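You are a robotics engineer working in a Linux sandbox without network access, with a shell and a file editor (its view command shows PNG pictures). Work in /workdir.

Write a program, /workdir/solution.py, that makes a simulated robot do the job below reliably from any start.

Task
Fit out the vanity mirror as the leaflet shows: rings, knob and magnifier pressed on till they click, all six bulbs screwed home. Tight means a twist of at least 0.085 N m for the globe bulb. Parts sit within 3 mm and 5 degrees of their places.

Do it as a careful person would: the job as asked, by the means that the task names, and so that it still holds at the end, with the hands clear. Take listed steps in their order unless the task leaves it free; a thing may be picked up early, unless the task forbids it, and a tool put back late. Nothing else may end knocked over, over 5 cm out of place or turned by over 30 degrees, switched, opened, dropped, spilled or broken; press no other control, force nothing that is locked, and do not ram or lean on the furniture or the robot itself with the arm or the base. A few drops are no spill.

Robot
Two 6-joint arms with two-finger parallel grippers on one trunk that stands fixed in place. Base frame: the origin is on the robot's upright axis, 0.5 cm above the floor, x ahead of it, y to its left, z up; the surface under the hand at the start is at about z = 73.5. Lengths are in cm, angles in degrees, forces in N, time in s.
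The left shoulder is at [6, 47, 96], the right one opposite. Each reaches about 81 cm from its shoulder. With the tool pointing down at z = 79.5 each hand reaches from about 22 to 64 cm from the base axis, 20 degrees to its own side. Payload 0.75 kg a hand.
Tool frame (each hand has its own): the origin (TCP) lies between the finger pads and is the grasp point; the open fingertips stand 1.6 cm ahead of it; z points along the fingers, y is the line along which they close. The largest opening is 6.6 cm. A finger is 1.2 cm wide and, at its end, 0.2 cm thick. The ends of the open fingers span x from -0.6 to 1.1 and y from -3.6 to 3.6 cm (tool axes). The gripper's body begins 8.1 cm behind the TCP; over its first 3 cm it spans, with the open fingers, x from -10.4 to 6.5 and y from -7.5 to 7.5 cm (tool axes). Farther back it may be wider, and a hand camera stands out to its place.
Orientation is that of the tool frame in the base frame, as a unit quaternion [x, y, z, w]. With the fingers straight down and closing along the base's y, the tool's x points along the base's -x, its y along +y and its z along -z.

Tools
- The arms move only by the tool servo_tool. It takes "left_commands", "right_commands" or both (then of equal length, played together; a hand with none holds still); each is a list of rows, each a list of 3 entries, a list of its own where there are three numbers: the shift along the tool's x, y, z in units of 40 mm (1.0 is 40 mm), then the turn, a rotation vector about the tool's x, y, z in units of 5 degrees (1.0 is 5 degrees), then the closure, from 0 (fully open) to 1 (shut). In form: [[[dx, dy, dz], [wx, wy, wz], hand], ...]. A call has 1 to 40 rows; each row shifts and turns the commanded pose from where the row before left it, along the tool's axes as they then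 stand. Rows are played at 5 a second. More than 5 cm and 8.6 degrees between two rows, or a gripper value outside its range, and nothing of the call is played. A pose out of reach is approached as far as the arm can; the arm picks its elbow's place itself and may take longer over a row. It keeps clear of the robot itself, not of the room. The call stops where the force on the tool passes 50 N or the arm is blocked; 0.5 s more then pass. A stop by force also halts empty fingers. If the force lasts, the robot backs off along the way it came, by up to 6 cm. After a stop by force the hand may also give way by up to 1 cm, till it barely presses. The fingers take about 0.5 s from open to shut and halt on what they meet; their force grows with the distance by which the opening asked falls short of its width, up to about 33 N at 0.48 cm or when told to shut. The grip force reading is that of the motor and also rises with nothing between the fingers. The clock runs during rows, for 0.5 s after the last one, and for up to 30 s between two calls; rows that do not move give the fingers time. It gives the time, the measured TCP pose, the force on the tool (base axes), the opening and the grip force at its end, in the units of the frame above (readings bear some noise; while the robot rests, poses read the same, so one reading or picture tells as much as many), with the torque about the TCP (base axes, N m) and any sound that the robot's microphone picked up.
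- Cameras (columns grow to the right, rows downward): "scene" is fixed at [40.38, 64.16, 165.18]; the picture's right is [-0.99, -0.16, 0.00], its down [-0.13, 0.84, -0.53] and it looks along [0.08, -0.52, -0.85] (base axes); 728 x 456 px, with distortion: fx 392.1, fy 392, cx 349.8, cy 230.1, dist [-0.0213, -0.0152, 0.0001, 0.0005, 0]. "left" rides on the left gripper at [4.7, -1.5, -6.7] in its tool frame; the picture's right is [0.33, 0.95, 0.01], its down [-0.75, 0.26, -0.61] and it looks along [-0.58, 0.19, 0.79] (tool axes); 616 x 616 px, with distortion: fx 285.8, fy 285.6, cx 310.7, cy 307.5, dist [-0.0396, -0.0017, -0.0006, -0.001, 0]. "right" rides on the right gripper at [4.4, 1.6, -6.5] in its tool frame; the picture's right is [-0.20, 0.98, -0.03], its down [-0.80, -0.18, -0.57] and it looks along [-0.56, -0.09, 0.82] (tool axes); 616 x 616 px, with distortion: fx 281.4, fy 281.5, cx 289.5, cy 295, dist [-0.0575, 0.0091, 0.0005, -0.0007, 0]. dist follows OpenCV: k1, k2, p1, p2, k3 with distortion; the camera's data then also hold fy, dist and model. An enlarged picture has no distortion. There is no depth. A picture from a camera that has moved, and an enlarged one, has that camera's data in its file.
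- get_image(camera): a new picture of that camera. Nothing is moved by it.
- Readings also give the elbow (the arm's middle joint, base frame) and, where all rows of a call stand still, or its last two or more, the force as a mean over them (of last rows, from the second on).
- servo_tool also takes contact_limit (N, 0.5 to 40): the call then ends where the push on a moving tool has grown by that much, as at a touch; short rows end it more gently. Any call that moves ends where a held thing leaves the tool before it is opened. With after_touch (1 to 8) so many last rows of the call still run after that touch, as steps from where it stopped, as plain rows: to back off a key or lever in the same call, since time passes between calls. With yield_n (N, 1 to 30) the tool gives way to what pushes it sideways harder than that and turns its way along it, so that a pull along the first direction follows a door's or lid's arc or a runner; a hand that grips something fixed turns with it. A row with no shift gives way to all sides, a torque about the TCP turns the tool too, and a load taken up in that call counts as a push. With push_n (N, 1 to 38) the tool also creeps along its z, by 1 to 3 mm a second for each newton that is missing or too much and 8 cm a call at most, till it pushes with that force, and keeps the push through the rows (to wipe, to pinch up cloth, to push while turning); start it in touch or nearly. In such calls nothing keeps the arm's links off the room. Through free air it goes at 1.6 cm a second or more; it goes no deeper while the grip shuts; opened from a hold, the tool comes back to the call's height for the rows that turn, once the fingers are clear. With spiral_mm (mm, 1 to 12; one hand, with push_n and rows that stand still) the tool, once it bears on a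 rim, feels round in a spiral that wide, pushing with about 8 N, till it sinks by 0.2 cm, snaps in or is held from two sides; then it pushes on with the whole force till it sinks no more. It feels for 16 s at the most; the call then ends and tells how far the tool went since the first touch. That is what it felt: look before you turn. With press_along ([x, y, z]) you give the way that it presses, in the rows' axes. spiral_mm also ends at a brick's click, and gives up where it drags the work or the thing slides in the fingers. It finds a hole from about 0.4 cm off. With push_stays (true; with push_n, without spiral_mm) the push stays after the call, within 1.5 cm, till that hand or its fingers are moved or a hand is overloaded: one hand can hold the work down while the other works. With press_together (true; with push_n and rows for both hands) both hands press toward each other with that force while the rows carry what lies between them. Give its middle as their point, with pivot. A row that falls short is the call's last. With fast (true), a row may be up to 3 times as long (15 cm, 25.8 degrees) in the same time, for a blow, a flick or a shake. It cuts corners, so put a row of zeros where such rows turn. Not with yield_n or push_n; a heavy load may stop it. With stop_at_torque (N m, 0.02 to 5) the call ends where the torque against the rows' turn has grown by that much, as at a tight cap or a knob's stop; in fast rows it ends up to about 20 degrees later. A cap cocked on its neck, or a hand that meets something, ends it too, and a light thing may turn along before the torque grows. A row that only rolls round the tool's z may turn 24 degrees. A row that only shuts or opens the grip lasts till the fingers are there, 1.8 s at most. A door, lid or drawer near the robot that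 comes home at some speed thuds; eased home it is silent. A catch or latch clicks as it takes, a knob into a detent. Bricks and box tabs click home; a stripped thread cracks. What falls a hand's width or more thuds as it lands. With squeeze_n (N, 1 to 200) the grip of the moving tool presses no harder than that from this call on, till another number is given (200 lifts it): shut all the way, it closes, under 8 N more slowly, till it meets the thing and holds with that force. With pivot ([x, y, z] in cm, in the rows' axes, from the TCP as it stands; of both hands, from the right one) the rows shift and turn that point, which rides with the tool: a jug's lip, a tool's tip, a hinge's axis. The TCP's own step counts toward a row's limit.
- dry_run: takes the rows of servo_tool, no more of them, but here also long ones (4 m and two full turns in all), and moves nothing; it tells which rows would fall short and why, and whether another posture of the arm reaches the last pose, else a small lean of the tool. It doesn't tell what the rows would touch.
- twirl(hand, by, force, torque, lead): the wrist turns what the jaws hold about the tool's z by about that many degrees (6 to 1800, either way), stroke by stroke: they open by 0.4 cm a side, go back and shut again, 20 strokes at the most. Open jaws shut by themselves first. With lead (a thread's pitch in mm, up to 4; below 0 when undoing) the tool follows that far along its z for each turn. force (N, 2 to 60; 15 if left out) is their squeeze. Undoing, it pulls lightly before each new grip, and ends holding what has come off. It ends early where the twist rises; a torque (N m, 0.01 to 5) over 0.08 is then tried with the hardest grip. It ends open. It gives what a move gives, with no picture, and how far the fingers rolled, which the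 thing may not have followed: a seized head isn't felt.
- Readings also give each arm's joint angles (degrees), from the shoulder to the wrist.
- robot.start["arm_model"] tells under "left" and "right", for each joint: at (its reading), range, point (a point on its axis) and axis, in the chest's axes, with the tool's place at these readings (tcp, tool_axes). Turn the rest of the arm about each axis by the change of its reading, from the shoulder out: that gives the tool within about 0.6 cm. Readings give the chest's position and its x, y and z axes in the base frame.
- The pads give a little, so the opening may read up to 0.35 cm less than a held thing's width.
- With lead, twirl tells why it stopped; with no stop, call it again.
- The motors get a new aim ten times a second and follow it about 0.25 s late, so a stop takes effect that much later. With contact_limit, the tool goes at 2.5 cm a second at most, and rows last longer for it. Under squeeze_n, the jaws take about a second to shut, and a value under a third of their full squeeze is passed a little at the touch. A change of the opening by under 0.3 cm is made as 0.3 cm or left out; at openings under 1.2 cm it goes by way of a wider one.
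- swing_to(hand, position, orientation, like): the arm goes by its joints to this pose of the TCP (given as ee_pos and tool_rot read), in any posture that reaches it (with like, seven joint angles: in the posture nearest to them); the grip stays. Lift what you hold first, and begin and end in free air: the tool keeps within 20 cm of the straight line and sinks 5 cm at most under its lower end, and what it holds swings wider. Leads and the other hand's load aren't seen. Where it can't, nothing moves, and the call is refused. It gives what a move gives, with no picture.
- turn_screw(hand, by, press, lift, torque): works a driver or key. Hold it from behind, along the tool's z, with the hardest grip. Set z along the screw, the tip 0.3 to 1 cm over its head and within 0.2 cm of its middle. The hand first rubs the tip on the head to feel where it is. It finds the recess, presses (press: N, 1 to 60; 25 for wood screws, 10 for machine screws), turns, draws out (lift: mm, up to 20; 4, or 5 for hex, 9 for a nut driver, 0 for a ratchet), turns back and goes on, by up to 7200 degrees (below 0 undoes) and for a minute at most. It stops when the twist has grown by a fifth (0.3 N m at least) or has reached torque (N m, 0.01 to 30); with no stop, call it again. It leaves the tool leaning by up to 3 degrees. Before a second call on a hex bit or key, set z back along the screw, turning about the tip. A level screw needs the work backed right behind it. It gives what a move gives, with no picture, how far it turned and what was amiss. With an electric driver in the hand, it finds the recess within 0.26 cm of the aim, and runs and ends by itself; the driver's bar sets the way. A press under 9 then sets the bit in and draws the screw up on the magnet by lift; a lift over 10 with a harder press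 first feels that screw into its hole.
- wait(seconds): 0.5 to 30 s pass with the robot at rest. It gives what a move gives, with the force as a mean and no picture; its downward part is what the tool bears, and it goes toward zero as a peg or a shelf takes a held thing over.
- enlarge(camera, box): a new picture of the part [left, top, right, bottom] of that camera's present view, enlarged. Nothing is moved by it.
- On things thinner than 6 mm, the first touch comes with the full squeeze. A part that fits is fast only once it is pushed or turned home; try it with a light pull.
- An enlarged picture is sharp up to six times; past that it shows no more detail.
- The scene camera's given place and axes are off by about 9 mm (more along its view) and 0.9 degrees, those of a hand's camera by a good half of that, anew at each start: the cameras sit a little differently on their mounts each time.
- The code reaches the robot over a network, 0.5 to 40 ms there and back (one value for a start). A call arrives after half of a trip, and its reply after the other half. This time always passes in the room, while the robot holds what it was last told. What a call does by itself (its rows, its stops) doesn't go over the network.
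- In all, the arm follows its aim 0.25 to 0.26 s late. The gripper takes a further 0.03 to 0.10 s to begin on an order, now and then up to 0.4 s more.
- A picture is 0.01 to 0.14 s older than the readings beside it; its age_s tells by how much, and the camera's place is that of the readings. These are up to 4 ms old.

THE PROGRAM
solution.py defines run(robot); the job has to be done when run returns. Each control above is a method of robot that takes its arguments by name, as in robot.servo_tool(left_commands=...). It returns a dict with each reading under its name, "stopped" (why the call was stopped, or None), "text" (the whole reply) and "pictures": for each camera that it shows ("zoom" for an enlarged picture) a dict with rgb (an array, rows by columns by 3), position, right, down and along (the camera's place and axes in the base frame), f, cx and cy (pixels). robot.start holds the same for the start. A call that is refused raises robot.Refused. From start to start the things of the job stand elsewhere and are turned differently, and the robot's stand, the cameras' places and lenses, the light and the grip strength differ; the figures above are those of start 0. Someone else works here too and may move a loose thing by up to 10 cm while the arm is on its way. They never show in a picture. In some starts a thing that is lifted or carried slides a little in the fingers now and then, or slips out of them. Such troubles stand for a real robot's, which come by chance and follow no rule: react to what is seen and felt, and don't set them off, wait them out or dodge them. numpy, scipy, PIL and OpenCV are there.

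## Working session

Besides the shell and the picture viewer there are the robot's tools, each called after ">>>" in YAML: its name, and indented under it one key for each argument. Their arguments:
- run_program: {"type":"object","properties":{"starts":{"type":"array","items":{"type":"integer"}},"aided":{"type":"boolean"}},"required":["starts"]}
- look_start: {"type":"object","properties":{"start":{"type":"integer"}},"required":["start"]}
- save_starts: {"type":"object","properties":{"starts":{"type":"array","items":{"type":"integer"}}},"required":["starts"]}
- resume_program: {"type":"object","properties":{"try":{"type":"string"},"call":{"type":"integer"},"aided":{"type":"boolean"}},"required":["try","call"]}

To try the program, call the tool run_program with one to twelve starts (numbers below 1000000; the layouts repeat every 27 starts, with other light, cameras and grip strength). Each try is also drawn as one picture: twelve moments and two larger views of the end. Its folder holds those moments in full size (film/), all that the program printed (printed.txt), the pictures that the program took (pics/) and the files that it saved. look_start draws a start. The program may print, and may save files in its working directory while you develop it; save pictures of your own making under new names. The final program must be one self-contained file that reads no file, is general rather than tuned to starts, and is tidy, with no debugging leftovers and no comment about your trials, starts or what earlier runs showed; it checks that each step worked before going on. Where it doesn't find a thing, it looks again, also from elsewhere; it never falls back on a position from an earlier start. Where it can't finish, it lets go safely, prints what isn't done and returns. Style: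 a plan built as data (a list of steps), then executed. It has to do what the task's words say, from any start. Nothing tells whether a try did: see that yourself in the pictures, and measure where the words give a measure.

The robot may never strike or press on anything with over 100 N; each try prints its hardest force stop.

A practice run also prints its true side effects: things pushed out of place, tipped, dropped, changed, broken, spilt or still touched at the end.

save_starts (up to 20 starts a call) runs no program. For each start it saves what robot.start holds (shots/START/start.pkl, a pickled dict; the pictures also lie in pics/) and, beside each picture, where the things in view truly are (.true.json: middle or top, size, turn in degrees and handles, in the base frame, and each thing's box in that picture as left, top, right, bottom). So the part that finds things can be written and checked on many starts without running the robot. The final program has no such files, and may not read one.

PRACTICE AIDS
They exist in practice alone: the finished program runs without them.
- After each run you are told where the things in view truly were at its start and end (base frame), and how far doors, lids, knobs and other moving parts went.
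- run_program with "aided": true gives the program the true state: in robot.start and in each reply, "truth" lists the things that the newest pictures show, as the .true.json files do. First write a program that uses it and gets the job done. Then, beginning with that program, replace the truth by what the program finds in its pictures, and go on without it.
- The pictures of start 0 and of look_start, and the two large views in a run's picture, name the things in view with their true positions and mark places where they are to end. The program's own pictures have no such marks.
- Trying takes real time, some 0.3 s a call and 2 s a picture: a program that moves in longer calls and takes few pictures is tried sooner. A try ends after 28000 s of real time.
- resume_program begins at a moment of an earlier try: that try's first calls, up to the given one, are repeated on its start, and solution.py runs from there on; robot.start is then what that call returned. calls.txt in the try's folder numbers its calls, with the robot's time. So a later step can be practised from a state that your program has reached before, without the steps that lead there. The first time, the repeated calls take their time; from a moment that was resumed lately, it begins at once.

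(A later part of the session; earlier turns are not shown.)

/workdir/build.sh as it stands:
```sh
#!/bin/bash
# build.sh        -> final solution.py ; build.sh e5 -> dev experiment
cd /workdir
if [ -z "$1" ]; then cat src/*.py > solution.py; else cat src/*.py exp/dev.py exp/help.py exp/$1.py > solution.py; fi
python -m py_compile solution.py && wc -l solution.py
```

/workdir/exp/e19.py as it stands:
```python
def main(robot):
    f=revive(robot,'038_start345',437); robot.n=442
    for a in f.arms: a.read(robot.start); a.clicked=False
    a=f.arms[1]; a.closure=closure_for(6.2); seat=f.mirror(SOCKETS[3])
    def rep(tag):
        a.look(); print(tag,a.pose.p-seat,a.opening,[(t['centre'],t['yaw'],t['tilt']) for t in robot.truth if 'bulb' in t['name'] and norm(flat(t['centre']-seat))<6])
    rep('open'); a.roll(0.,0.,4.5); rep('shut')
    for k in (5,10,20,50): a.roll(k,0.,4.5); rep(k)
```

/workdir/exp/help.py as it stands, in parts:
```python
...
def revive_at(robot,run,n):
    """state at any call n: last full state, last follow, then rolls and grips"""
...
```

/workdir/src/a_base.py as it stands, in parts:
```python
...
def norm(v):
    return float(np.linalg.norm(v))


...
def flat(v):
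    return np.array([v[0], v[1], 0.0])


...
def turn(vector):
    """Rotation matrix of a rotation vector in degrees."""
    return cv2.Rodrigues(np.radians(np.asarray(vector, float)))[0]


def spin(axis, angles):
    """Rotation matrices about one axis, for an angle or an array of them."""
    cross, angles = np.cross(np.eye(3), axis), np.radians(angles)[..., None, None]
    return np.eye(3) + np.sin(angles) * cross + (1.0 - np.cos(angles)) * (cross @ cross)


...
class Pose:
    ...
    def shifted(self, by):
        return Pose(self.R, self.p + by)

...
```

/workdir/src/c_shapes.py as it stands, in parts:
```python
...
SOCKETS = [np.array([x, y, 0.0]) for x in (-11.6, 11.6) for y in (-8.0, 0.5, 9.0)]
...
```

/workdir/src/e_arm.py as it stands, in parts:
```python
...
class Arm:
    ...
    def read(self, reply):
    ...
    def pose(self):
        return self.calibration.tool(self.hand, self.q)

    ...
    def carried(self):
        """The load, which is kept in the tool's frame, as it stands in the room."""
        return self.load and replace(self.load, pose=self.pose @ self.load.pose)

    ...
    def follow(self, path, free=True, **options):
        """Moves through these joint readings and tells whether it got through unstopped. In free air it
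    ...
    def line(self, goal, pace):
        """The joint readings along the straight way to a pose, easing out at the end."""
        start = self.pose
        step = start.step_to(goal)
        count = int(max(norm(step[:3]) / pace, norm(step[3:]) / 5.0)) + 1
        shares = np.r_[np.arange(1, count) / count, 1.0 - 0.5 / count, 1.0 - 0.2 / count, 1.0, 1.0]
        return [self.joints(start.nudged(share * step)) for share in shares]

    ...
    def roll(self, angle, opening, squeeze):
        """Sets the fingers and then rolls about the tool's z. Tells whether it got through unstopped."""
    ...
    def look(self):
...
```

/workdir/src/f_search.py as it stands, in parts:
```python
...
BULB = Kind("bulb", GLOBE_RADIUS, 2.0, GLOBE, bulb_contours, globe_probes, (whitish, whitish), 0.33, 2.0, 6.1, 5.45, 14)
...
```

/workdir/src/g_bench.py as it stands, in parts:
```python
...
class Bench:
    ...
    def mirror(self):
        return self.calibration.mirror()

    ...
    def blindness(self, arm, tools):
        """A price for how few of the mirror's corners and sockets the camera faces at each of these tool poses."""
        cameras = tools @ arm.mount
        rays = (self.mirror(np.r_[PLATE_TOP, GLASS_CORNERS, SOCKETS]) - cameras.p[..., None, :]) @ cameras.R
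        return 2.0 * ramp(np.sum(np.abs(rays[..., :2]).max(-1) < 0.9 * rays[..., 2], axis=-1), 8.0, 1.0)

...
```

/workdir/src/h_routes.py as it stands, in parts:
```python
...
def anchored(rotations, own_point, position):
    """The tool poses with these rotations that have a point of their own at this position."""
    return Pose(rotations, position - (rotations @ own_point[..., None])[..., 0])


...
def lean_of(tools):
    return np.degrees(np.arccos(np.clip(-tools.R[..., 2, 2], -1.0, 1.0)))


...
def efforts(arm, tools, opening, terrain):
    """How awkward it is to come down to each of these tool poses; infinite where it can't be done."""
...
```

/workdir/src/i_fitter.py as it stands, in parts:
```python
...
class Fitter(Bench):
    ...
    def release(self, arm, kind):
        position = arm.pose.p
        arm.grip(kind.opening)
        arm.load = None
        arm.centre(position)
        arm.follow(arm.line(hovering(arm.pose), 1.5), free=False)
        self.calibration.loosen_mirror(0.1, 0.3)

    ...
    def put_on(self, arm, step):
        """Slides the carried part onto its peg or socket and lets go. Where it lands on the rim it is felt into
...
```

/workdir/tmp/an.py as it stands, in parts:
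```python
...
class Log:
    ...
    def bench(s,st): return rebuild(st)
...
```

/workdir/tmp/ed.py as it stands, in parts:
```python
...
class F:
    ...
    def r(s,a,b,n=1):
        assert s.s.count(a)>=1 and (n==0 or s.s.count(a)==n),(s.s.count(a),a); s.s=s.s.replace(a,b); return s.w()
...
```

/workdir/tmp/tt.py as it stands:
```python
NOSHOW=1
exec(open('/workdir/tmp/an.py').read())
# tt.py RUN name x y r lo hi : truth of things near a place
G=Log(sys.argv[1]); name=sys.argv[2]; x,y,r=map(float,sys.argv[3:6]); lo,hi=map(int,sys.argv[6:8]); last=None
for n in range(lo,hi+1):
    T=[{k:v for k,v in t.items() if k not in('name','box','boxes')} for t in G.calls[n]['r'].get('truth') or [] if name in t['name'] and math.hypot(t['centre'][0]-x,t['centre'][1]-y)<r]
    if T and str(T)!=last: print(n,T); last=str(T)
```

```bash
cd /workdir; cat > exp/e20.py <<'E'
def main(robot):
    f=revive_at(robot,'038_start345',442)
    a=f.arms[1]; seat=f.mirror(SOCKETS[3])
    def rep(tag):
        t=robot.t
        a.look(); print(tag,t,a.pose.p-seat,a.opening,[(t['centre'],t['yaw'],t.get('tilt')) for t in robot.truth if 'vanity' in t['name'] or 'bulb' in t['name'] and norm(flat(t['centre']-seat))<6])
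    rep('open'); P=a.pose; print([t for t in robot.truth if 'bulb' in t['name'] and norm(flat(t['centre']-seat))<6])
    for d in (1.0,1.2,1.4,1.6,1.8,0.0):
        a.follow(a.line(P.shifted(P.R[:,1]*d),1.0),free=False); rep(d)
E
./build.sh e20
```

```text
2156 solution.py
```

>>> resume_program:
  try: "038_start345"
  call: 442
  aided: true

```text
start 345: the program ran to its end; ended at 700 s after 13 calls; force stops 0; side effects: none; picture: runs/043_start345/film.png
truly, at the start (base frame, cm): vanity mirror middle [50.9, -2.1, 75.8], turned -8.0 degrees; trim ring middle [30.8, -22.7, 74.4], turned 22.0 degrees; trim ring middle [45.2, -36.7, 74.4], turned 76.0 degrees; trim ring middle [61.4, -27.3, 74.4], turned 29.0 degrees; trim ring middle [51.5, -42.6, 74.4], turned 95.0 degrees; trim ring middle [67.7, -35.6, 74.4], turned -56.0 degrees; trim ring middle [34.8, -39.8, 74.4], turned 6.0 degrees; globe bulb middle [63.2, 31.6, 75.4], turned 69.0 degrees; globe bulb middle [35.5, 32.6, 75.4], turned -23.0 degrees; globe bulb middle [64.7, 20.1, 75.4], turned 53.0 degrees; globe bulb middle [58.9, 16.8, 75.4], turned -85.0 degrees; globe bulb middle [56.4, 40.2, 75.3], turned -87.0 degrees; globe bulb middle [32.1, 20.4, 75.3], turned 92.0 degrees; dimmer knob middle [40.1, -27.8, 74.6], turned -58.0 degrees; magnifying mirror middle [55.3, -26.7, 74.5], turned 105.0 degrees; bulb rack middle [49.0, 25.8, 74.8], turned -96.0 degrees
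truly, at the end (base frame, cm): vanity mirror middle [50.7, -2.2, 75.8], turned -8.0 degrees; trim ring middle [62.2, -3.3, 77.0], turned -101.0 degrees; trim ring middle [38.0, -8.4, 77.0], turned 119.0 degrees; trim ring middle [61.0, -11.8, 77.0], turned 44.0 degrees; trim ring middle [63.4, 5.1, 77.0], turned 62.0 degrees; globe bulb middle [63.2, 31.6, 75.4], turned 69.0 degrees; globe bulb middle [35.5, 32.6, 75.4], turned -23.0 degrees; globe bulb middle [64.7, 20.1, 75.4], turned 53.0 degrees; globe bulb middle [58.9, 16.8, 75.4], turned -85.0 degrees; globe bulb middle [56.4, 40.2, 75.3], turned -87.0 degrees; globe bulb middle [61.0, -11.8, 80.5], turned 174.0 degrees; dimmer knob middle [53.2, -12.6, 77.2], turned 108.0 degrees; magnifying mirror middle [45.8, -11.6, 77.1], turned -166.0 degrees; leaflet middle [80.2, -4.2, 87.0], turned -94.0 degrees; bulb rack middle [49.0, 25.8, 74.8], turned -96.0 degrees
open 0 [-0.   -0.14  4.98] 6.2 [([50.7, -2.1, 75.8], -8.0, 0), ([61.1, -11.7, 80.5], 178.0, 0)]
[{'name': 'globe bulb', 'centre': [61.1, -11.7, 80.5], 'size': [4.0, 3.8, 6.5], 'yaw': 178.0, 'tilt': 0, 'foot_top_z': [77.2, 83.7]}]
1.0 692.4 [-0.93  0.03  4.57] 6.2 [([50.7, -2.1, 75.8], -8.0, 0), ([61.1, -11.7, 80.5], 178.0, 0)]
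1.2 693.8 [-1.1   0.17  4.52] 6.2 [([50.7, -2.1, 75.8], -8.0, 0), ([61.1, -11.7, 80.5], 178.0, 0)]
1.4 695.2 [-1.21  0.1   4.44] 6.2 [([50.7, -2.1, 75.8], -8.0, 0), ([61.0, -11.7, 80.5], 178.0, 0)]
1.6 696.6 [-1.28 -0.01  4.44] 6.25 [([50.7, -2.1, 75.8], -8.0, 0), ([61.0, -11.7, 80.5], 176.0, 0)]
1.8 698.0 [-1.37 -0.1   4.48] 6.25 [([50.7, -2.2, 75.8], -8.0, 0), ([61.0, -11.8, 80.5], 174.0, 0)]
0.0 699.6 [-0.02 -0.05  5.13] 6.2 [([50.7, -2.2, 75.8], -8.0, 0), ([61.0, -11.8, 80.5], 174.0, 0)]
calls 455 pics 7 t 700 cpu 1
```

```bash
cd /workdir; cat > exp/e20.py <<'E'
def main(robot):
    f=revive_at(robot,'038_start345',426)
    a=f.arms[1]; seat=f.mirror(SOCKETS[3]); print('lean',lean_of(a.pose))
    def rep(tag):
        a.look(); print(tag,a.pose(G)-seat,a.opening,[(t['centre'],t['yaw'],t.get('tilt'),t['foot_top_z'][0]) for t in robot.truth if 'vanity' in t['name'] or 'bulb' in t['name'] and norm(flat(t['centre']-seat))<6])
    G=a.load.pose.p; rep('in'); R=a.pose.R; C=a.pose(G); C[2]=seat[2]+BULB.resting-0.2
    def go(ang,dz): a.follow(a.line(anchored(turn(-Z*ang)@R,G,C+Z*dz),0.5),free=False)
    ang=0
    for d in (5,12,25):
        ang+=d; go(ang,0); rep(f'turned {d}'); go(ang,0.7); rep('pulled'); go(ang,0); rep('down')
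E
./build.sh e20
```

```text
2157 solution.py
```

>>> resume_program:
  try: "038_start345"
  call: 426
  aided: true

```text
start 345: the program ran to its end; ended at 683 s after 19 calls; force stops 0; side effects: van bulb5 is still touched; picture: runs/044_start345/film.png
truly, at the start (base frame, cm): vanity mirror middle [50.9, -2.1, 75.8], turned -8.0 degrees; trim ring middle [30.8, -22.7, 74.4], turned 22.0 degrees; trim ring middle [45.2, -36.7, 74.4], turned 76.0 degrees; trim ring middle [61.4, -27.3, 74.4], turned 29.0 degrees; trim ring middle [51.5, -42.6, 74.4], turned 95.0 degrees; trim ring middle [67.7, -35.6, 74.4], turned -56.0 degrees; trim ring middle [34.8, -39.8, 74.4], turned 6.0 degrees; globe bulb middle [63.2, 31.6, 75.4], turned 69.0 degrees; globe bulb middle [35.5, 32.6, 75.4], turned -23.0 degrees; globe bulb middle [64.7, 20.1, 75.4], turned 53.0 degrees; globe bulb middle [58.9, 16.8, 75.4], turned -85.0 degrees; globe bulb middle [56.4, 40.2, 75.3], turned -87.0 degrees; globe bulb middle [32.1, 20.4, 75.3], turned 92.0 degrees; dimmer knob middle [40.1, -27.8, 74.6], turned -58.0 degrees; magnifying mirror middle [55.3, -26.7, 74.5], turned 105.0 degrees; bulb rack middle [49.0, 25.8, 74.8], turned -96.0 degrees
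truly, at the end (base frame, cm): vanity mirror middle [50.7, -2.2, 75.8], turned -8.0 degrees; trim ring middle [62.2, -3.4, 77.0], turned -101.0 degrees; trim ring middle [38.0, -8.4, 77.0], turned 119.0 degrees; trim ring middle [61.0, -11.8, 77.0], turned 44.0 degrees; trim ring middle [63.5, 5.0, 77.0], turned 62.0 degrees; trim ring middle [39.3, 0.0, 77.0], turned -69.0 degrees; globe bulb middle [63.2, 31.6, 75.4], turned 69.0 degrees; globe bulb middle [35.5, 32.6, 75.4], turned -23.0 degrees; globe bulb middle [64.7, 20.1, 75.4], turned 53.0 degrees; globe bulb middle [58.9, 16.8, 75.4], turned -85.0 degrees; globe bulb middle [56.4, 40.2, 75.3], turned -87.0 degrees; globe bulb middle [61.0, -11.8, 80.4], turned 135.0 degrees; dimmer knob middle [53.2, -12.7, 77.2], turned 108.0 degrees; magnifying mirror middle [45.8, -11.6, 77.1], turned -166.0 degrees; leaflet middle [80.2, -4.2, 87.0], turned -94.0 degrees; bulb rack middle [49.0, 25.8, 74.8], turned -96.0 degrees
lean 48.433821221723846
in [-0.   -0.06  5.37] 3.65 [([50.7, -2.1, 75.8], -8.0, 0, 73.7), ([61.1, -11.7, 80.5], 178.0, 0, 77.2)]
turned 5 [-0.03 -0.05  5.37] 3.65 [([50.7, -2.1, 75.8], -8.0, 0, 73.7), ([61.1, -11.7, 80.5], 173.0, 0, 77.2)]
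pulled [-0.06 -0.06  5.36] 3.65 [([50.7, -2.1, 75.8], -8.0, 0, 73.7), ([61.0, -11.7, 80.5], 173.0, 0, 77.2)]
down [-0.03 -0.09  5.38] 3.65 [([50.7, -2.2, 75.8], -8.0, 0, 73.7), ([61.0, -11.7, 80.5], 173.0, 0, 77.2)]
turned 12 [-0.05 -0.07  5.31] 3.65 [([50.7, -2.2, 75.8], -8.0, 0, 73.7), ([61.0, -11.7, 80.5], 160.0, 0, 77.2)]
pulled [-0.1  -0.09  5.34] 3.65 [([50.7, -2.2, 75.8], -8.0, 0, 73.7), ([61.0, -11.7, 80.5], 160.0, 0, 77.2)]
down [-0.07 -0.09  5.34] 3.65 [([50.7, -2.2, 75.8], -8.0, 0, 73.7), ([61.0, -11.7, 80.5], 160.0, 0, 77.2)]
turned 25 [-0.05 -0.08  5.31] 3.65 [([50.7, -2.2, 75.8], -8.0, 0, 73.7), ([61.0, -11.7, 80.4], 135.0, 0, 77.2)]
pulled [-0.16 -0.12  5.31] 3.65 [([50.7, -2.2, 75.8], -8.0, 0, 73.7), ([61.0, -11.8, 80.4], 135.0, 0, 77.2)]
down [-0.08 -0.13  5.32] 3.65 [([50.7, -2.2, 75.8], -8.0, 0, 73.7), ([61.0, -11.8, 80.4], 135.0, 0, 77.2)]
calls 445 pics 10 t 683 cpu 1
```

```bash
cd /workdir; sed -i 's/go(ang,0.7)/go(ang,2.0)/' exp/e20.py; ./build.sh e20
```

```text
2157 solution.py
```

>>> resume_program:
  try: "038_start345"
  call: 426
  aided: true

```text
start 345: the program ran to its end; ended at 685 s after 19 calls; force stops 0; side effects: van bulb5 is still touched; picture: runs/045_start345/film.png
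truly, at the start (base frame, cm): vanity mirror middle [50.9, -2.1, 75.8], turned -8.0 degrees; trim ring middle [30.8, -22.7, 74.4], turned 22.0 degrees; trim ring middle [45.2, -36.7, 74.4], turned 76.0 degrees; trim ring middle [61.4, -27.3, 74.4], turned 29.0 degrees; trim ring middle [51.5, -42.6, 74.4], turned 95.0 degrees; trim ring middle [67.7, -35.6, 74.4], turned -56.0 degrees; trim ring middle [34.8, -39.8, 74.4], turned 6.0 degrees; globe bulb middle [63.2, 31.6, 75.4], turned 69.0 degrees; globe bulb middle [35.5, 32.6, 75.4], turned -23.0 degrees; globe bulb middle [64.7, 20.1, 75.4], turned 53.0 degrees; globe bulb middle [58.9, 16.8, 75.4], turned -85.0 degrees; globe bulb middle [56.4, 40.2, 75.3], turned -87.0 degrees; globe bulb middle [32.1, 20.4, 75.3], turned 92.0 degrees; dimmer knob middle [40.1, -27.8, 74.6], turned -58.0 degrees; magnifying mirror middle [55.3, -26.7, 74.5], turned 105.0 degrees; bulb rack middle [49.0, 25.8, 74.8], turned -96.0 degrees
truly, at the end (base frame, cm): vanity mirror middle [50.7, -2.2, 75.8], turned -8.0 degrees; trim ring middle [62.3, -3.4, 77.0], turned -101.0 degrees; trim ring middle [38.1, -8.5, 77.0], turned 119.0 degrees; trim ring middle [61.1, -11.8, 77.0], turned 44.0 degrees; trim ring middle [63.5, 5.0, 77.0], turned 62.0 degrees; trim ring middle [39.3, -0.1, 77.0], turned -69.0 degrees; globe bulb middle [63.2, 31.6, 75.4], turned 69.0 degrees; globe bulb middle [35.5, 32.6, 75.4], turned -23.0 degrees; globe bulb middle [64.7, 20.1, 75.4], turned 53.0 degrees; globe bulb middle [58.9, 16.8, 75.4], turned -85.0 degrees; globe bulb middle [56.4, 40.2, 75.3], turned -87.0 degrees; globe bulb middle [61.1, -11.8, 80.4], turned 135.0 degrees; dimmer knob middle [53.3, -12.7, 77.2], turned 108.0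 degrees; magnifying mirror middle [45.8, -11.6, 77.1], turned -166.0 degrees; leaflet middle [80.2, -4.2, 87.0], turned -94.0 degrees; bulb rack middle [49.0, 25.8, 74.8], turned -96.0 degrees
lean 48.433821221723846
in [-0.   -0.06  5.37] 3.65 [([50.7, -2.1, 75.8], -8.0, 0, 73.7), ([61.1, -11.7, 80.5], 178.0, 0, 77.2)]
turned 5 [-0.04 -0.05  5.36] 3.65 [([50.7, -2.1, 75.8], -8.0, 0, 73.7), ([61.1, -11.7, 80.5], 173.0, 0, 77.2)]
pulled [-0.29 -0.26  5.4 ] 3.65 [([50.6, -2.3, 75.8], -9.0, 0, 73.7), ([60.8, -11.9, 80.5], 173.0, 0, 77.2)]
down [-0.11 -0.2   5.39] 3.65 [([50.6, -2.2, 75.8], -8.0, 0, 73.7), ([60.9, -11.8, 80.5], 173.0, 0, 77.2)]
turned 12 [-0.08 -0.15  5.34] 3.65 [([50.7, -2.2, 75.8], -8.0, 0, 73.7), ([61.0, -11.8, 80.5], 161.0, 0, 77.2)]
pulled [-0.37 -0.38  5.4 ] 3.65 [([50.5, -2.3, 75.8], -9.0, 0, 73.7), ([60.7, -12.0, 80.5], 161.0, 0, 77.2)]
down [-0.15 -0.23  5.39] 3.65 [([50.6, -2.3, 75.8], -9.0, 0, 73.7), ([60.9, -11.9, 80.5], 160.0, 0, 77.2)]
turned 25 [-0.05 -0.13  5.34] 3.65 [([50.7, -2.2, 75.8], -8.0, 0, 73.7), ([61.0, -11.8, 80.4], 135.0, 0, 77.2)]
pulled [-0.35 -0.3   5.73] 3.65 [([50.6, -2.3, 76.0], -9.0, 1, 73.7), ([60.8, -12.0, 80.8], 136.0, 1, 77.5)]
down [-0.01 -0.15  5.36] 3.65 [([50.7, -2.2, 75.8], -8.0, 0, 73.7), ([61.1, -11.8, 80.4], 135.0, 0, 77.2)]
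calls 445 pics 10 t 685 cpu 1
```

```bash
cd /workdir; cat src/h_routes.py; cat src/g_bench.py
```

```text
# ---------------------------------------------------------------- choosing holds and routes

LEANS, LONG_LEANS, YAWS = (0, 10, 20, 30, 38, 45, 52), tuple(range(24, 61, 4)), np.arange(0.0, 360.0, 15.0)
TIP_CORNERS = np.array([[-0.095, 0.0, TIP_AHEAD], [0.945, 0.0, TIP_AHEAD]])
ON_THE_GLASS = np.transpose(combinations((-3.5, 0.0, 3.5), (-1.5, 3.0, 7.5), (0.0,)))
RELAY_PRICE, DETOUR_PRICE, FARTHEST_REACH = 6.0, 40.0, 76.0
# How much nearer to the fingertips a part is taken, how much room is kept over other things, and the price.
BOLDNESS = [(0.0, 0.2, 0.0), (0.5, 0.2, 2.5), (0.9, 0.2, 4.5), (0.7, -0.1, 7.0), (0.9, -0.4, 9.0)]


@dataclass
class Move:
    """An arm takes a part by `hold`, its tool pose in the part's frame, to a seat or to the pose `relay`."""
    cost: float
    arm: Arm
    part: Part
    hold: Pose
    relay: Pose = None


def anchored(rotations, own_point, position):
    """The tool poses with these rotations that have a point of their own at this position."""
    return Pose(rotations, position - (rotations @ own_point[..., None])[..., 0])


def hovering(tools):
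    return tools.shifted(1.5 * Z - 3.5 * tools.R[..., 2])


def lean_of(tools):
    return np.degrees(np.arccos(np.clip(-tools.R[..., 2, 2], -1.0, 1.0)))


def holds_on(kind, pose, towards=YAWS, stretch=0.0):
    """The tool poses that grip a part which lies like this, in the part's frame. With `stretch` they take it
    that much nearer to the fingertips and lean more."""
    leans = LONG_LEANS if stretch else LEANS
    if kind is BULB:
        rotations = leaning(pose.p, *combinations(towards, leans, range(0, 360, 10 if stretch else 20))).R
        holds = pose.inverse() @ anchored(rotations, np.array([0.35, 0.0, 0.3 + stretch]), pose.p)
        return holds[np.abs(holds.R[:, 2, 1]) < 0.7 + 0.16 * stretch * (holds.R[:, 2, 2] < 0.3)]
    towards, leans = combinations(towards, (-30, -15) + leans)
    holds = anchored(leaning(pose.p, towards, leans).R, [0.42, 0.0, 1.2] + 0.004 * leans[:, None] * X, np.zeros(3))
    return holds.shifted(Z * ((0.2 + 0.3 * stretch) * kind.height - holds(TIP_CORNERS)[..., 2:].min(1)))


def efforts(arm, tools, opening, terrain):
    """How awkward it is to come down to each of these tool poses; infinite where it can't be done."""
    leans = lean_of(tools)
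    costs = np.where(leans < 66.0, arm.strain(tools) + (leans / 35.0) ** 2 + 6.0 * ramp(leans, 45.0, 66.0) ** 2, np.inf)
    for more in (lambda poses: 0.3 * arm.strain(poses.shifted(6.0 * Z)), lambda poses: terrain.cramp(poses, opening),
                 lambda poses: 0.5 * terrain.cramp(hovering(poses), FULL_OPENING)):
        usable = np.isfinite(costs)
        costs[usable] += more(tools[usable])
    return costs


def some_usable(holds, costs, count):
    """The cheapest of the holds, and others spread evenly over all that are usable."""
    order = np.argsort(costs)[:np.isfinite(costs).sum()]
    chosen = order[np.unique((np.linspace(0.0, 0.999, count) ** 2 * len(order)).astype(int))] if len(order) else order
    return holds[chosen], costs[chosen]


class Router:
    """Finds the easiest way to bring a part to a step's seat: straight, or by laying it down once between."""

    def __init__(self, bench, step):
        self.bench, self.kind, self.terrain = bench, step.kind, bench.terrain()
        self.seats = upright(bench.mirror(step.seat) + Z * step.kind.resting, YAWS)

    def seating(self, arm, holds, slack=0.0):
        """The effort of seating the part by each hold, for each yaw. A bulb's base has to face the camera."""
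        base = -holds.R[:, 2]
        fitting = (base[:, 0] > 0.55 - slack) & (np.abs(base[:, 1]) < 0.35 + slack) | (self.kind is not BULB)
        costs, tools = np.full((len(base), len(YAWS)), np.inf), self.seats @ holds[fitting][:, None]
        costs[fitting] = efforts(arm, tools, self.kind.opening, self.terrain) + self.bench.blindness(arm, tools.shifted(3.0 * Z))
        return costs

    def seating_rotation(self, arm):
        """The tool's rotation in which the arm seats most easily what it carries."""
        hold = arm.load.pose.inverse()
        costs = self.seating(arm, hold[None], slack=0.15)[0]
        if not np.isfinite(costs).any():
            raise Trouble(f"the {self.kind.name} sits badly in the fingers")
        return (self.seats[costs.argmin()] @ hold).R

    def lying_at(self, place):
        position, yaws = place + Z * self.kind.lying, YAWS[::2]
        return bulb_at(position, yaws, LYING_TILT) if self.kind is BULB else upright(position, yaws)

    def free_places(self):
        bench = self.bench
        bare = (self.terrain.layers[::2, ::2, 0] < bench.table + 0.1) & (bench.on_table > 0)
        free = cv2.erode(np.uint8(bare), disc(6.5 / CELL))[::6, ::6] > 0
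        places = [place for place in chart_points(bench.table)[::6, ::6][free]
                  if 25.0 < min(radius(hand, place) for hand in SIDE) < 58.0]
        return places[::len(places) // 24 + 1] + [place for place in bench.mirror(ON_THE_GLASS)
                                                  if all(norm(flat(part.pose.p - place)) > 9.0 for part in bench.loose)]

    def picks_of(self, part, plan=None):
        """For each arm that can take the part, usable holds and their efforts. Where there are few, bolder
        ones are added."""
        picks = []
        for arm in self.bench.arms:
            outwards = outward(arm.hand, part.pose.p) + np.arange(-60.0, 61.0, 4.0)
            for stretch, headroom, price in BOLDNESS * (radius(arm.hand, part.pose.p) < FARTHEST_REACH):
                holds = holds_on(self.kind, part.pose, outwards if stretch else YAWS, stretch)
                costs = price + efforts(arm, part.pose @ holds, self.kind.opening, self.bench.terrain(part, plan, headroom))
                usable = np.isfinite(costs)
                picks += [(arm, part, holds[usable], costs[usable])] * bool(usable.any())
                if usable.sum() > (20 if self.kind is BULB else 0):
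                    break
        return picks

    def best_move(self):
        """Parts that lie at the seat, or that the finished mirror would wall in, are taken first."""
        parts = [part for part in self.bench.loose if part.kind is self.kind]
        finished = [replace(step, placed=True, done=True) for step in self.bench.plan]
        walled_in = [part for part in parts if all(costs.min() > 9.0 for *_, costs in self.picks_of(part, finished))]
        at_seat = [part for part in parts if norm(flat(part.pose.p - self.seats.p[0])) < 2.0 * self.kind.radius + 1.0]
        for some in (at_seat, walled_in, parts):
            moves = [move for move in self.moves(some) if move.cost < (np.inf if some is parts else DETOUR_PRICE)]
            if moves:
                return min(moves, key=lambda move: move.cost)
        raise Trouble(f"no {self.kind.name} lies where it can be taken")

    def moves(self, parts):
        picks, moves = [pick for part in parts for pick in self.picks_of(part)], []
        for arm, part, holds, costs in picks:
            costs = costs + self.seating(arm, holds).min(1)
            moves.append(Move(costs.min(), arm, part, holds[costs.argmin()]))
        if picks and min(move.cost for move in moves) > RELAY_PRICE + 3.0:
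            onward = self.onward()
            for arm, part, holds, costs in sorted(picks, key=lambda pick: pick[3].min())[:4]:
                moves += self.relays(arm, part, *some_usable(holds, costs, 100), onward)
        return moves

    def onward(self):
        """For each free place, the ways in which the part can lie there and the effort from there to its seat."""
        holds, onward = holds_on(self.kind, self.lying_at(np.zeros(3))[0]), []
        usable = [(arm, *some_usable(holds, self.seating(arm, holds).min(1), 120)) for arm in self.bench.arms]
        if not any(len(seating) for _, _, seating in usable):
            raise Trouble(f"the {self.kind.name}'s place is out of reach")
        for place in self.free_places():
            poses = self.lying_at(place)
            costs = np.full(len(poses.p), DETOUR_PRICE + 0.3 * norm(place - self.seats.p[0]))
            for arm, own, seating in usable:
                picking = efforts(arm, poses[:, None] @ own, self.kind.opening, self.terrain)
                costs = np.minimum(costs, np.min(picking + seating, axis=1, initial=np.inf))
            onward.append((poses, costs))
        return onward

    def relays(self, arm, part, holds, picking, onward):
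        moves = []
        for poses, rest in onward:
            costs = picking + efforts(arm, poses[:, None] @ holds, self.kind.opening, self.terrain) + rest[:, None]
            lie, hold = np.unravel_index(costs.argmin(), costs.shape)
            moves.append(Move(costs.min() + RELAY_PRICE, arm, part, holds[hold], poses[lie]))
        return moves

    def resting_place(self, arm):
        """The pose in which the arm can lay down most easily what it carries; where that has slid far in the
        fingers, a little higher or tilted."""
        hold, spins = arm.load.pose.inverse(), upright(np.zeros(3), YAWS[::2])
        lies = [self.lying_at(place)[:, None] @ spins for place in self.free_places()]
        for lift, tilt in ((0.0, 0.0), (0.5, 0.0), (0.5, 20.0), (0.5, -20.0), (1.2, 0.0), (1.2, 40.0), (1.2, -40.0)):
            poses = [lie.shifted(Z * lift) @ Pose(turn(hold.R[:, 1] * tilt), np.zeros(3)) for lie in lies]
            costs = np.array([efforts(arm, pose @ hold, self.kind.opening, self.terrain) for pose in poses])
            if np.isfinite(costs).any():
                place, *lie = np.unravel_index(costs.argmin(), costs.shape)
                return poses[place][tuple(lie)]
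        raise Trouble(f"there is no room to lay the {self.kind.name} down")


# ---------------------------------------------------------------- the bench

PLATFORM = np.transpose(combinations((-20.0, 19.5), (-62.0, 62.0), (83.5,)))
RACK_TOP = np.transpose(combinations((-6.3, 6.3), (-9.8, 9.8), (2.1,)))
# The leaflet's frame lies in the middle of its front foot; it leans back along x.
LEAFLET_LAYERS = [np.transpose(combinations((0.365 * (top - 2.0) - 0.8, 21.0), (-22.0, 22.0), (top,)))
                  for top in np.arange(2.0, 29.0, 2.0)]
SWEEP = [posture + WAIST * waist for posture, waists in
         ((TUCKED, (45, -10)), (FOLDED, (0, 30, 60)), (STRETCHED, (60, 45, 30, 15, 0))) for waist in waists]
OTHER_VIEWPOINTS = np.array([[0, 0, 0, 0, 0, 0], [7, -6, 8, 0, 0, 25], [-8, 4, -6, 0, -6, -25]])


@dataclass(eq=False)
class Part:
    kind: Kind
    pose: Pose

    def solids(self):
        if self.kind is not BULB:
            return [self.pose(self.kind.body)]
        return [self.pose.p + circle(radius, height, 24) for radius, height in ((2.0, 0.9), (1.75, 1.5), (1.3, 2.0))]

    def base(self, girth=1.0):
        return [self.pose(points * [girth, girth, 1.0]) for points in (NECK, THREAD) if self.kind is BULB]

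    def outside(self):
        return [self.pose(self.kind.body)] + self.base()


@dataclass(eq=False)
class Step:
    """One part to be fitted: `placed` once it is on its peg or socket, `askew` if it has to come off again,
    `done` once it is fast."""
    kind: Kind
    seat: np.ndarray
    placed: bool = False
    done: bool = False
    askew: bool = False


def cells_of(points, cell=CELL):
    return np.round((np.asarray(points)[..., :2] - CHART_CORNER) / cell).astype(np.int32)


def paint(chart, points, value, cell=CELL):
    """Fills the convex outline of these points in a chart."""
    cv2.fillConvexPoly(chart, cv2.convexHull(cells_of(points, cell)[:, ::-1].copy()), float(value))


def disc(radius):
    return cv2.getStructuringElement(cv2.MORPH_ELLIPSE, (2 * round(radius) + 1,) * 2)


class Terrain:
    """The height of everything on the table, widened by each of some margins."""

    FINE, MARGINS, PRICES = CELL / 2.0, (0.25, 0.75, 1.25, 2.0), (np.inf, 6.0, 2.0, 0.7)

    def __init__(self, table, solids):
        heights = np.full(2 * np.array(CHART_SIZE), table, np.float32)
        for points in sorted(solids, key=lambda points: points[:, 2].max()):
            paint(heights, points, points[:, 2].max(), self.FINE)
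        self.layers = np.dstack([cv2.dilate(heights, disc(margin / self.FINE)) for margin in self.MARGINS])

    def gaps(self, points):
        """How far each point is above each layer."""
        cells = np.clip(cells_of(points, self.FINE), 0, np.array(self.layers.shape[:2]) - 1)
        return points[..., 2:] - self.layers[cells[..., 0], cells[..., 1]]

    def cramp(self, tools, opening):
        """A price for how near the gripper comes to things at each tool pose; infinite if it would touch."""
        near = np.any(self.gaps(tools(finger_points(opening))) < 0.0, axis=-2)
        near |= np.any(self.gaps(tools(GRIPPER_BODY)) < self.MARGINS, axis=-2)
        return np.where(near, self.PRICES, 0.0).max(-1)

    def hazard(self, way):
        """A price for how near to things a body passes, given its points at each stage of its way."""
        return np.sum(np.maximum(1.5 - self.gaps(way).min(1), 0.0) @ [10.0, 3.0, 1.0, 0.5])


class Bench:
    """The two arms and what they have seen of the table."""

    def __init__(self, robot):
        self.calibration = Calibration()
        self.arms = [Arm(robot, hand, self.calibration) for hand in SIDE]
        self.plan, self.loose, self.missed, self.setbacks = [], [], [], 0
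        self.rack = self.leaflet = self.on_table = None

    @property
    def mirror(self):
        return self.calibration.mirror()

    @property
    def table(self):
        return self.mirror.p[2] - PLATE_HEIGHT

    @property
    def clicked(self):
        return any(arm.clicked for arm in self.arms)

    def mounted(self, plan=None):
        return [Part(step.kind, self.mirror @ upright(step.seat + Z * self.height_of(step)))
                for step in plan or self.plan if step.placed]

    @staticmethod
    def height_of(step):
        return SCREWED_HOME if step.kind is BULB and step.done else step.kind.resting

    def terrain(self, without=None, plan=None, headroom=0.2):
        """The terrain as it is, or with another plan. Of the part `without`, which is to be gripped, only the
        core of a bulb's base counts."""
        things = [self.mirror(SOCKET_BODY + socket) for socket in SOCKETS]
        things += [self.mirror(peg + circle(0.5, PEG_HEIGHT)) for peg in (THIN_PEG, THICK_PEG)]
        for part in self.loose + self.mounted(plan):
            things += part.base(0.6) if part is without else part.base() + part.solids()
        things += [self.rack(RACK_TOP)] if self.rack else []
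        things += [self.leaflet(layer) for layer in LEAFLET_LAYERS] if self.leaflet else []
        return Terrain(self.table, [PLATFORM, self.mirror(PLATE_TOP)] + [points + Z * headroom for points in things])

    def supports(self):
        """A chart of the heights on which a part can lie."""
        heights = np.full(CHART_SIZE, self.table)
        for points in ([self.rack(RACK_TOP)] if self.rack else []) + [self.mirror(PLATE_TOP)]:
            paint(heights, points, points[0, 2])
        return heights

    # ------------------------------------------------------------ following the mirror

    def mirror_contours(self, view, pose):
        contours = plate_contours(view, pose)
        placed = [step for step in self.plan if step.placed]
        for socket in SOCKETS:
            if not any(step.seat is socket for step in placed):
                contours += outline(view, pose, SOCKET_BODY + socket, BLUE)
        for step in placed:
            if step.kind is RING:
                contours += outline(view, pose, RING_BODY + step.seat, ANY_CHANGE, 0.6)
            elif step.kind is not BULB:
                contours += outline(view, pose, step.kind.body + step.seat, BLUE)
        return contours

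    def hide(self, view, held=None):
        """Places a view and marks in it what stands in front of the mirror."""
        view.place()
        for part in self.loose + self.mounted():
            if part.kind is BULB:
                view.cover(part.pose(GLOBE), 4)
                view.cover(part.pose(np.r_[NECK, THREAD]) if part in self.loose else part.pose(NECK))
        if held is not None:
            for points in held.outside():
                view.cover(points, 6)

    def follow_mirror(self, view, held=None):
        """Fits the mirror to a view, searching ever more widely, and learns from it. Tells whether it was found."""
        self.hide(view, held)
        expected, shape = self.mirror, self.mirror_contours
        doubt = self.calibration.expectation(view.arm.hand, view.q)
        deviation = math.sqrt(doubt[0, 0] + doubt[1, 1])
        loose = 9.0 * doubt + spread(1.0, 1.0, 0.0, 0.0, 0.0, 4.0)
        start = best_shift(view, shape, expected, [X, Y], np.clip(3.0 * deviation, 0.3, 2.5))
        fit = fit_pose(view, shape, expected, 9.0 * doubt, (8, 6, 4, 3, 2, 2), start)
        if fit.support < 0.75:
            starts = [best_shift(view, shape, expected @ upright(np.zeros(3), yaw), [X, Y], 2.0, 3.0) for yaw in (0, -3, 3)]
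            fits = [fit_pose(view, shape, expected, loose, (18, 14, 10, 8, 6, 4, 3, 2, 2), start) for start in starts]
            fit = max([fit] + fits, key=lambda other: other.support * (other.matches > 80) + 0.1 * (other is fit))
        if fit.support < 0.6:
            fit = search_mirror(view, shape, expected.p[2], loose)
            fit.support *= fit.matches > 220
        if fit.support < 0.6 or fit.matches < 25:
            return False
        miss = expected.step_to(fit.pose)
        self.calibration.loosen_mirror(2.0 * max(norm(miss[:2]) - 3.0 * deviation, 0.0),
                                       2.0 * max(abs(miss[5]) - 3.0 * math.sqrt(doubt[5, 5]), 0.0))
        self.calibration.learn(view.arm.hand, view.q, fit)
        view.place()
        return True

    def faces_mirror(self, view):
        return look_up(view, self.mirror(box_points((-13.0, 13.0), (-11.0, 11.0), (0.0, 0.0))), 55.0)[1].mean() > 0.5

    def blindness(self, arm, tools):
        """A price for how few of the mirror's corners and sockets the camera faces at each of these tool poses."""
        cameras = tools @ arm.mount
        rays = (self.mirror(np.r_[PLATE_TOP, GLASS_CORNERS, SOCKETS]) - cameras.p[..., None, :]) @ cameras.R
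        return 2.0 * ramp(np.sum(np.abs(rays[..., :2]).max(-1) < 0.9 * rays[..., 2], axis=-1), 8.0, 1.0)

    # ------------------------------------------------------------ looking over the table

    def sweep(self, arm):
        views = []
        for posture in SWEEP:
            arm.swing(posture + OTHER_VIEWPOINTS[max(self.setbacks - 1, 0) % len(OTHER_VIEWPOINTS)])
            views.append(arm.look())
        arm.swing(HOME)
        return views

    def get_to_know(self):
        """Finds the mirror, calibrates each arm on it and takes stock of the table."""
        views = []
        for arm in self.arms:
            arm.jump(HOME)
        for arm in self.arms:
            own = self.sweep(arm)
            if arm.find_mount(own) < 0.5:
                raise Trouble(f"the {arm.hand} camera does not show its fingers")
            for view in own:
                view.place()
            arm.palette = Palette(own)
            views += own
        self.find_mirror(views)
        for arm in self.arms:
            for back, height, lean, roll in ((14.0, 13.0, 0.0, 50.0), (14.0, 13.0, 0.0, -50.0), (8.0, 12.0, 30.0, 0.0)):
                toward = outward(arm.hand, self.mirror.p)
                pose = leaning(upright(self.mirror.p, toward)([-back, 0.0, height]), toward, lean, roll)
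                if np.isfinite(arm.strain(pose)):
                    arm.swing(arm.joints(pose))
                    self.follow_mirror(arm.look())
            arm.swing(HOME)
        self.take_stock(views)

    def find_mirror(self, views):
        height, fits = USUAL_TABLE + PLATE_HEIGHT, []
        for view in views:
            view.place()
            fits.append(search_mirror(view, self.mirror_contours, height, spread([1.5] * 3, [4.0] * 3)))
        merits = [fit.matches * (fit.support > 0.7) for fit in fits]
        if max(merits) < 180:
            raise Trouble("the mirror is nowhere to be seen")
        best = fits[np.argmax(merits)].pose
        self.calibration.place_mirror(upright([*best.p[:2], height], heading(best.R[:, 0])), [3.0, 3.0, 0.8, 6.0])
        for k in np.argsort(merits)[::-1]:
            if merits[k] >= 180:
                self.follow_mirror(views[k])

    def survey(self):
        """Looks over the whole table again, starting with both arms at home."""
        self.loose, views = [], [view for arm in self.arms for view in self.sweep(arm)]
        self.calibration.loosen_mirror(0.3, 1.0)
        for view in views:
            if self.faces_mirror(view):
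                self.follow_mirror(view)
        self.take_stock(views)

    def take_stock(self, views):
        """Finds the table's outline, the leaflet, the rack and the parts that are not yet fast."""
        self.loose = []
        for view in views:
            self.hide(view)
        for arm in self.arms:
            frame = self.mirror(np.concatenate([segment([x, -12.5, 0.0], [x, 12.5, 0.0], 20) for x in (-14.2, 14.2)]))
            whites = colours_at([view for view in views if view.arm is arm], frame)
            arm.palette.white = np.median(whites, axis=0) if len(whites) > 10 else arm.palette.white
        self.rack, green = self.find_rack(views), chart_of(views, self.table, greenish) > 0.3
        _, labels, stats, _ = cv2.connectedComponentsWithStats(cv2.morphologyEx(np.uint8(green), cv2.MORPH_OPEN, disc(2)))
        large = 1 + np.flatnonzero(stats[1:, cv2.CC_STAT_AREA] > 600)
        self.on_table = np.zeros(CHART_SIZE, np.uint8)
        paint(self.on_table, np.r_[CHART[np.isin(labels, large)], self.mirror(PLATE_TOP)[:, :2]], 1)
        self.leaflet = self.find_leaflet(views)
        for step in self.plan:
            step.placed = step.done or self.sits_on_seat(step, views)
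            if step.placed and step.askew:
                step.placed = False
                self.loose.append(Part(step.kind, self.mirror @ upright(step.seat + 0.5 * Z)))
                self.missed.append(self.loose[-1])
        searched = cv2.dilate(self.on_table, disc(2))
        for points in [self.mirror(seat + circle(2.0, 0.0)) for seat in SOCKETS] + [p.solids()[0] for p in self.mounted()]:
            paint(searched, points, 0)
        for view in views:
            self.hide(view)
            if self.leaflet:
                view.cover(self.leaflet(np.r_[LEAFLET_LAYERS[0] * [1, 1, 0] + X, LEAFLET_LAYERS[-1][:2]]))
        self.find_parts(views, searched > 0)

    def find_rack(self, views):
        place, match = best_place(chart_of(views, self.table + 2.1, golden), RACK_PATCHES, range(0, 180, 2), self.table)
        return place if match > 0.5 else None

    def find_leaflet(self, views):
        for view in views:
            for points in [self.mirror(np.r_[PLATE_TOP, PLATE_TOP - Z * PLATE_HEIGHT])]:
                view.cover(points, 5)
        chart = -chart_of(views, self.table, greenish) * cv2.erode(self.on_table, disc(3))
        place, match = best_place(chart, LEAFLET_PATCHES, range(-40, 41, 2), self.table)
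        return place if match > 0.3 else None

    def sits_on_seat(self, step, views):
        for view in views:
            view.place()
        kind, marks = step.kind, []
        pose = self.mirror @ upright(step.seat + Z * (kind.resting - 0.4 * (kind is BULB)))
        shape = globe_contours if kind is BULB else kind.contours
        for view in nearest_views(views, pose.p)[:3]:
            if kind is RING:
                tones = view.arm.palette.tones(look_up(view, pose(circle(1.75, 1.1)))[0])
                marks.append(0.8 * np.mean(golden(*tones) + 1.0 - whitish(*tones)))
            else:
                start = best_shift(view, shape, pose, [Z, np.zeros(3)], 0.5, 1.0)
                marks.append(fit_pose(view, shape, start, spread([0.15] * 3, [0.1] * 3), (3, 2, 2)).support)
        return np.mean(marks) > (0.5 if step.placed else 0.62) if marks else step.placed

    def misses_at(self, kind, position):
        return sum(part.kind is kind and norm(part.pose.p - position) < 1.5 for part in self.missed)

    def find_parts(self, views, searched):
        """Takes the likeliest place of any kind of part that is still wanted, again and again. The more
        setbacks there were, the fainter a sign will do, but not where a close look has twice shown nothing."""
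        leniency = 1.0 - 0.1 * max(self.setbacks - 2, 0)
        wanted = {kind: count - sum(part.kind is kind for part in self.loose + self.mounted()) for kind, count in PARTS}
        supports = self.supports()
        evidence = {kind: evidence_of(kind, views, supports, searched) * np.where(supports > self.table, 0.8, 1.0)
                    for kind in wanted if wanted[kind]}
        self.evidence = evidence  # DEV
        while any(wanted.values()):
            kind = max((kind for kind in wanted if wanted[kind]), key=lambda kind: evidence[kind].max())
            cell = np.unravel_index(evidence[kind].argmax(), CHART_SIZE)
            if evidence[kind][cell] < 0.35 * leniency:
                break
            pose = upright(np.r_[CHART[cell], supports[cell] + kind.lying])
            clearness = evidence[kind][cell] * distinctness(kind, nearest_views(views, pose.p), pose)
            if clearness < kind.distinctness * leniency ** 2 or self.misses_at(kind, pose.p) > 1:
                paint(evidence[kind], pose(circle(1.5, 0.0)), 0.0)
                continue
            self.loose.append(Part(kind, self.lie_of_bulb(views, pose.p) if kind is BULB else pose))
            self.loose[-1].ev = evidence[kind][cell]  # DEV
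            wanted[kind] -= 1
            for other, chart in evidence.items():
                paint(chart, pose(circle(0.85 * (kind.radius + other.radius), 0.0)), 0.0)

    def support_under(self, points):
        cells = np.clip(cells_of(points), 0, np.array(CHART_SIZE) - 1)
        return self.supports()[cells[..., 0], cells[..., 1]]

    def lie_of_bulb(self, views, position, before=None):
        """The pose of a bulb whose globe is about here, by where the nearest views show its base."""
        views = nearest_views(views, position)
        if before is None:
            position = globe_centre(views, globe_centre(views, position))
        floor = self.support_under(position)
        if self.table < floor < self.mirror.p[2] and position[2] - floor > 2.55:
            return upright(position)
        poses = bulb_at(position, *combinations(range(0, 360, 8), (30.0, 54.0, LYING_TILT, 102.0)))
        threads = poses(THREAD[::6])
        scores = -0.1 * ramp(np.abs((threads[..., 2] - self.support_under(threads)).min(1) - 0.3), 0.5, 1.2)
        if before is not None:
            scores += 0.25 * (poses.R[:, :, 2] @ before.R[:, 2] > 0.97)
        for view in views:
            centre = fit_pose(view, globe_contours, upright(position), spread([0.3] * 3, [0.1] * 3), (5, 3, 2)).pose.p
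            scores += base_scores(view, poses.shifted(centre - position)) / len(views)
        return poses[scores.argmax()]
```

```bash
cd /workdir; cp -r src bak/src_ctx8; cat tmp/ed.py; cat > tmp/x.py <<'E'
exec(open('/workdir/tmp/ed.py').read())
f=F('i')
f.r('''            if step.placed:
                return self.release(arm, kind)
''','''            if step.placed:
                if kind is BULB:
                    self.start_thread(arm, step)
                return self.release(arm, kind)
''')
f.r('''    def bring(self, step):''','''    def start_thread(self, arm, step):
        """Turns the carried bulb a little about its axis, as far as there is room, so that it can't lift out."""
        globe = np.r_[arm.carried().pose.p[:2], self.mirror.p[2] + BULB.resting - 0.3]
        tools = anchored(turn(np.outer(np.arange(0.0, 29.0, 4.0), -Z)) @ arm.pose.R, arm.load.pose.p, globe)
        costs = efforts(arm, tools, BULB.opening, self.terrain_before(step))
        count = np.argmin(np.r_[costs[1:] < costs[0] + 4.5, False])
        if count:
            arm.follow(arm.line(tools[count], 0.5), free=False)

    def bring(self, step):''')
f.r('''        others = [other for other in self.plan if other is not step]
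        terrain, rolls, choices = self.terrain(plan=others), np.arange''','''        terrain, rolls, choices = self.terrain_before(step), np.arange''')
g=F('g')
g.r('''    def supports(self):''','''    def terrain_before(self, step):
        return self.terrain(plan=[other for other in self.plan if other is not step])

    def supports(self):''')
h=F('h')
h.r('''A bulb's base has to face the camera."""''','''A bulb's base has to face the camera,
        and there should be room to turn it on."""''')
h.r('''self.bench.blindness(arm, tools.shifted(3.0 * Z))
        return costs
''','''self.bench.blindness(arm, tools.shifted(3.0 * Z))
        return np.clip(np.roll(costs, 1, axis=1) - 1.5, costs, costs + 2.5) if self.kind is BULB else costs
''')
E
python tmp/x.py; grep -n "def turn\b\|def turn(" -A4 src/a_base.py; grep -n "def upright" -A6 src/a_base.py; grep -n "def nudged" -A4 src/a_base.py; cat tmp/c7.py; grep -n "take_stock\|Setback\|!" tmp/tr_345.txt | head -30
```

```text
import os
class F:
    def __init__(s,name):
        s.p=[f'/workdir/src/{f}' for f in os.listdir('/workdir/src') if f.startswith(name)][0] if len(name)==1 else name; s.s=open(s.p).read()
    def r(s,a,b,n=1):
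        assert s.s.count(a)>=1 and (n==0 or s.s.count(a)==n),(s.s.count(a),a); s.s=s.s.replace(a,b); return s.w()
    def sub(s,a,b,new):
        i=s.s.index(a); j=s.s.index(b,i+1) if b else len(s.s); s.s=s.s[:i]+new+s.s[j:]; return s.w()
    def w(s): open(s.p,'w').write(s.s); return s
62:def turn(vector):
63-    """Rotation matrix of a rotation vector in degrees."""
64-    return cv2.Rodrigues(np.radians(np.asarray(vector, float)))[0]
65-
66-
111:def upright(position, yaw=0.0):
112-    rotation = spin(Z, yaw)
113-    return Pose(rotation, position + np.zeros(rotation.shape[:-1]))
114-
115-
116-def shoulder(hand):
117-    return np.array([6.0, -47.0 * SIDE[hand], 96.0])
103:    def nudged(self, step):
104-        """Shifted by step[:3] and turned about its own origin by step[3:]."""
105-        return Pose(turn(step[3:]) @ self.R, self.p + step[:3])
106-
107-    def step_to(self, other):
NOSHOW=1
src=open('/workdir/tmp/c6.py').read().split("if __name__")[0]; exec(src)
G=Log(sys.argv[1]); kind=KINDS[sys.argv[3]]
for n,B,views,T in surveys(G):
    if n<int(sys.argv[2]): continue
    B.take_stock(views); print(n,[(p.kind.name,p.pose.p,round(p.ev,2)) for p in B.loose if p.kind is kind],[t['centre'] for t in T if NAMES.get(t['name']) is kind])
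    ev=evidence_of(kind,views,B.supports(),np.ones(CHART_SIZE,bool))
    im=cv2.applyColorMap(np.uint8(np.clip(ev,0,1)*255),cv2.COLORMAP_JET); im[cv2.morphologyEx(B.on_table,cv2.MORPH_GRADIENT,np.ones((2,2)))>0]=255
    ims=[cv2.resize(im[::-1,::-1],(616,390))]
    if len(sys.argv)>4:
        p=np.array([float(sys.argv[4]),float(sys.argv[5]),B.table]); c=cells_of(p); w=ev[c[0]-10:c[0]+11,c[1]-10:c[1]+11]; k=np.array(np.unravel_index(w.argmax(),w.shape))+c-10; p=np.r_[CHART[tuple(k)],B.supports()[tuple(k)]+kind.lying]
        print(p,w.max(),[round(distinctness(kind,[v],upright(p)),2) for v in nearest_views(views,p)])
        for v in sorted([v for v in views if look_up(v,p[None])[1][0]],key=lambda v:norm(v.pose.p-p))[:5]:
            b=bgr(v); drawfit(b,v,kind.contours,upright(p),(255,0,255)); ims.append(b)
    ims[0]=np.vstack([ims[0],np.zeros((226,616,3),np.uint8)]); montage(ims,'tmp/m0.png',3,.75,[str(i) for i in range(len(ims))]); break
168:447 !screw the fingers missed the bulb
326:1337 !best_move no bulb lies where it can be taken
335:1386 !best_move no bulb lies where it can be taken
344:1432 !best_move no bulb lies where it can be taken
355:1483 !locate the bulb is no longer where it was
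383:1579 !locate the bulb is no longer where it was
393:1634 !locate the bulb is no longer where it was
404:1688 !locate the bulb is no longer where it was
```

```bash
cd /workdir; cat > tmp/x.py <<'E'
exec(open('/workdir/tmp/ed.py').read())
F('i').r("turn(np.outer(np.arange(0.0, 29.0, 4.0), -Z))","spin(-Z, np.arange(0.0, 29.0, 4.0))")
E
python tmp/x.py; grep -n "def spin" -A8 src/a_base.py
rm -f tmp/m0.png; python tmp/c7.py 038_start345 1340 bulb 69.3 -12.6; python tmp/tt.py 038_start345 bulb 69 -12 5 450 1400 | head -3
```

```text
67:def spin(axis, angles):
68-    """Rotation matrices about one axis, for an angle or an array of them."""
69-    cross, angles = np.cross(np.eye(3), axis), np.radians(angles)[..., None, None]
70-    return np.eye(3) + np.sin(angles) * cross + (1.0 - np.cos(angles)) * (cross @ cross)
71-
72-
73-def turn_of(matrix):
74-    return Rotation.from_matrix(matrix).as_rotvec(degrees=True)
75-
1386 [] [[61.3, -5.7, 79.6], [63.6, 2.5, 79.6], [36.6, -7.7, 79.6], [38.9, 0.5, 79.6], [59.0, -13.9, 79.6], [69.3, -12.6, 76.5]]
[ 64.5  -17.5   75.74] 0.0 [np.float64(0.19)]
457 [{'centre': [69.3, -12.6, 76.5], 'size': [4.0, 3.8, 6.5], 'yaw': 59.0, 'tilt': 130, 'foot_top_z': [72.3, 80.6]}]
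```

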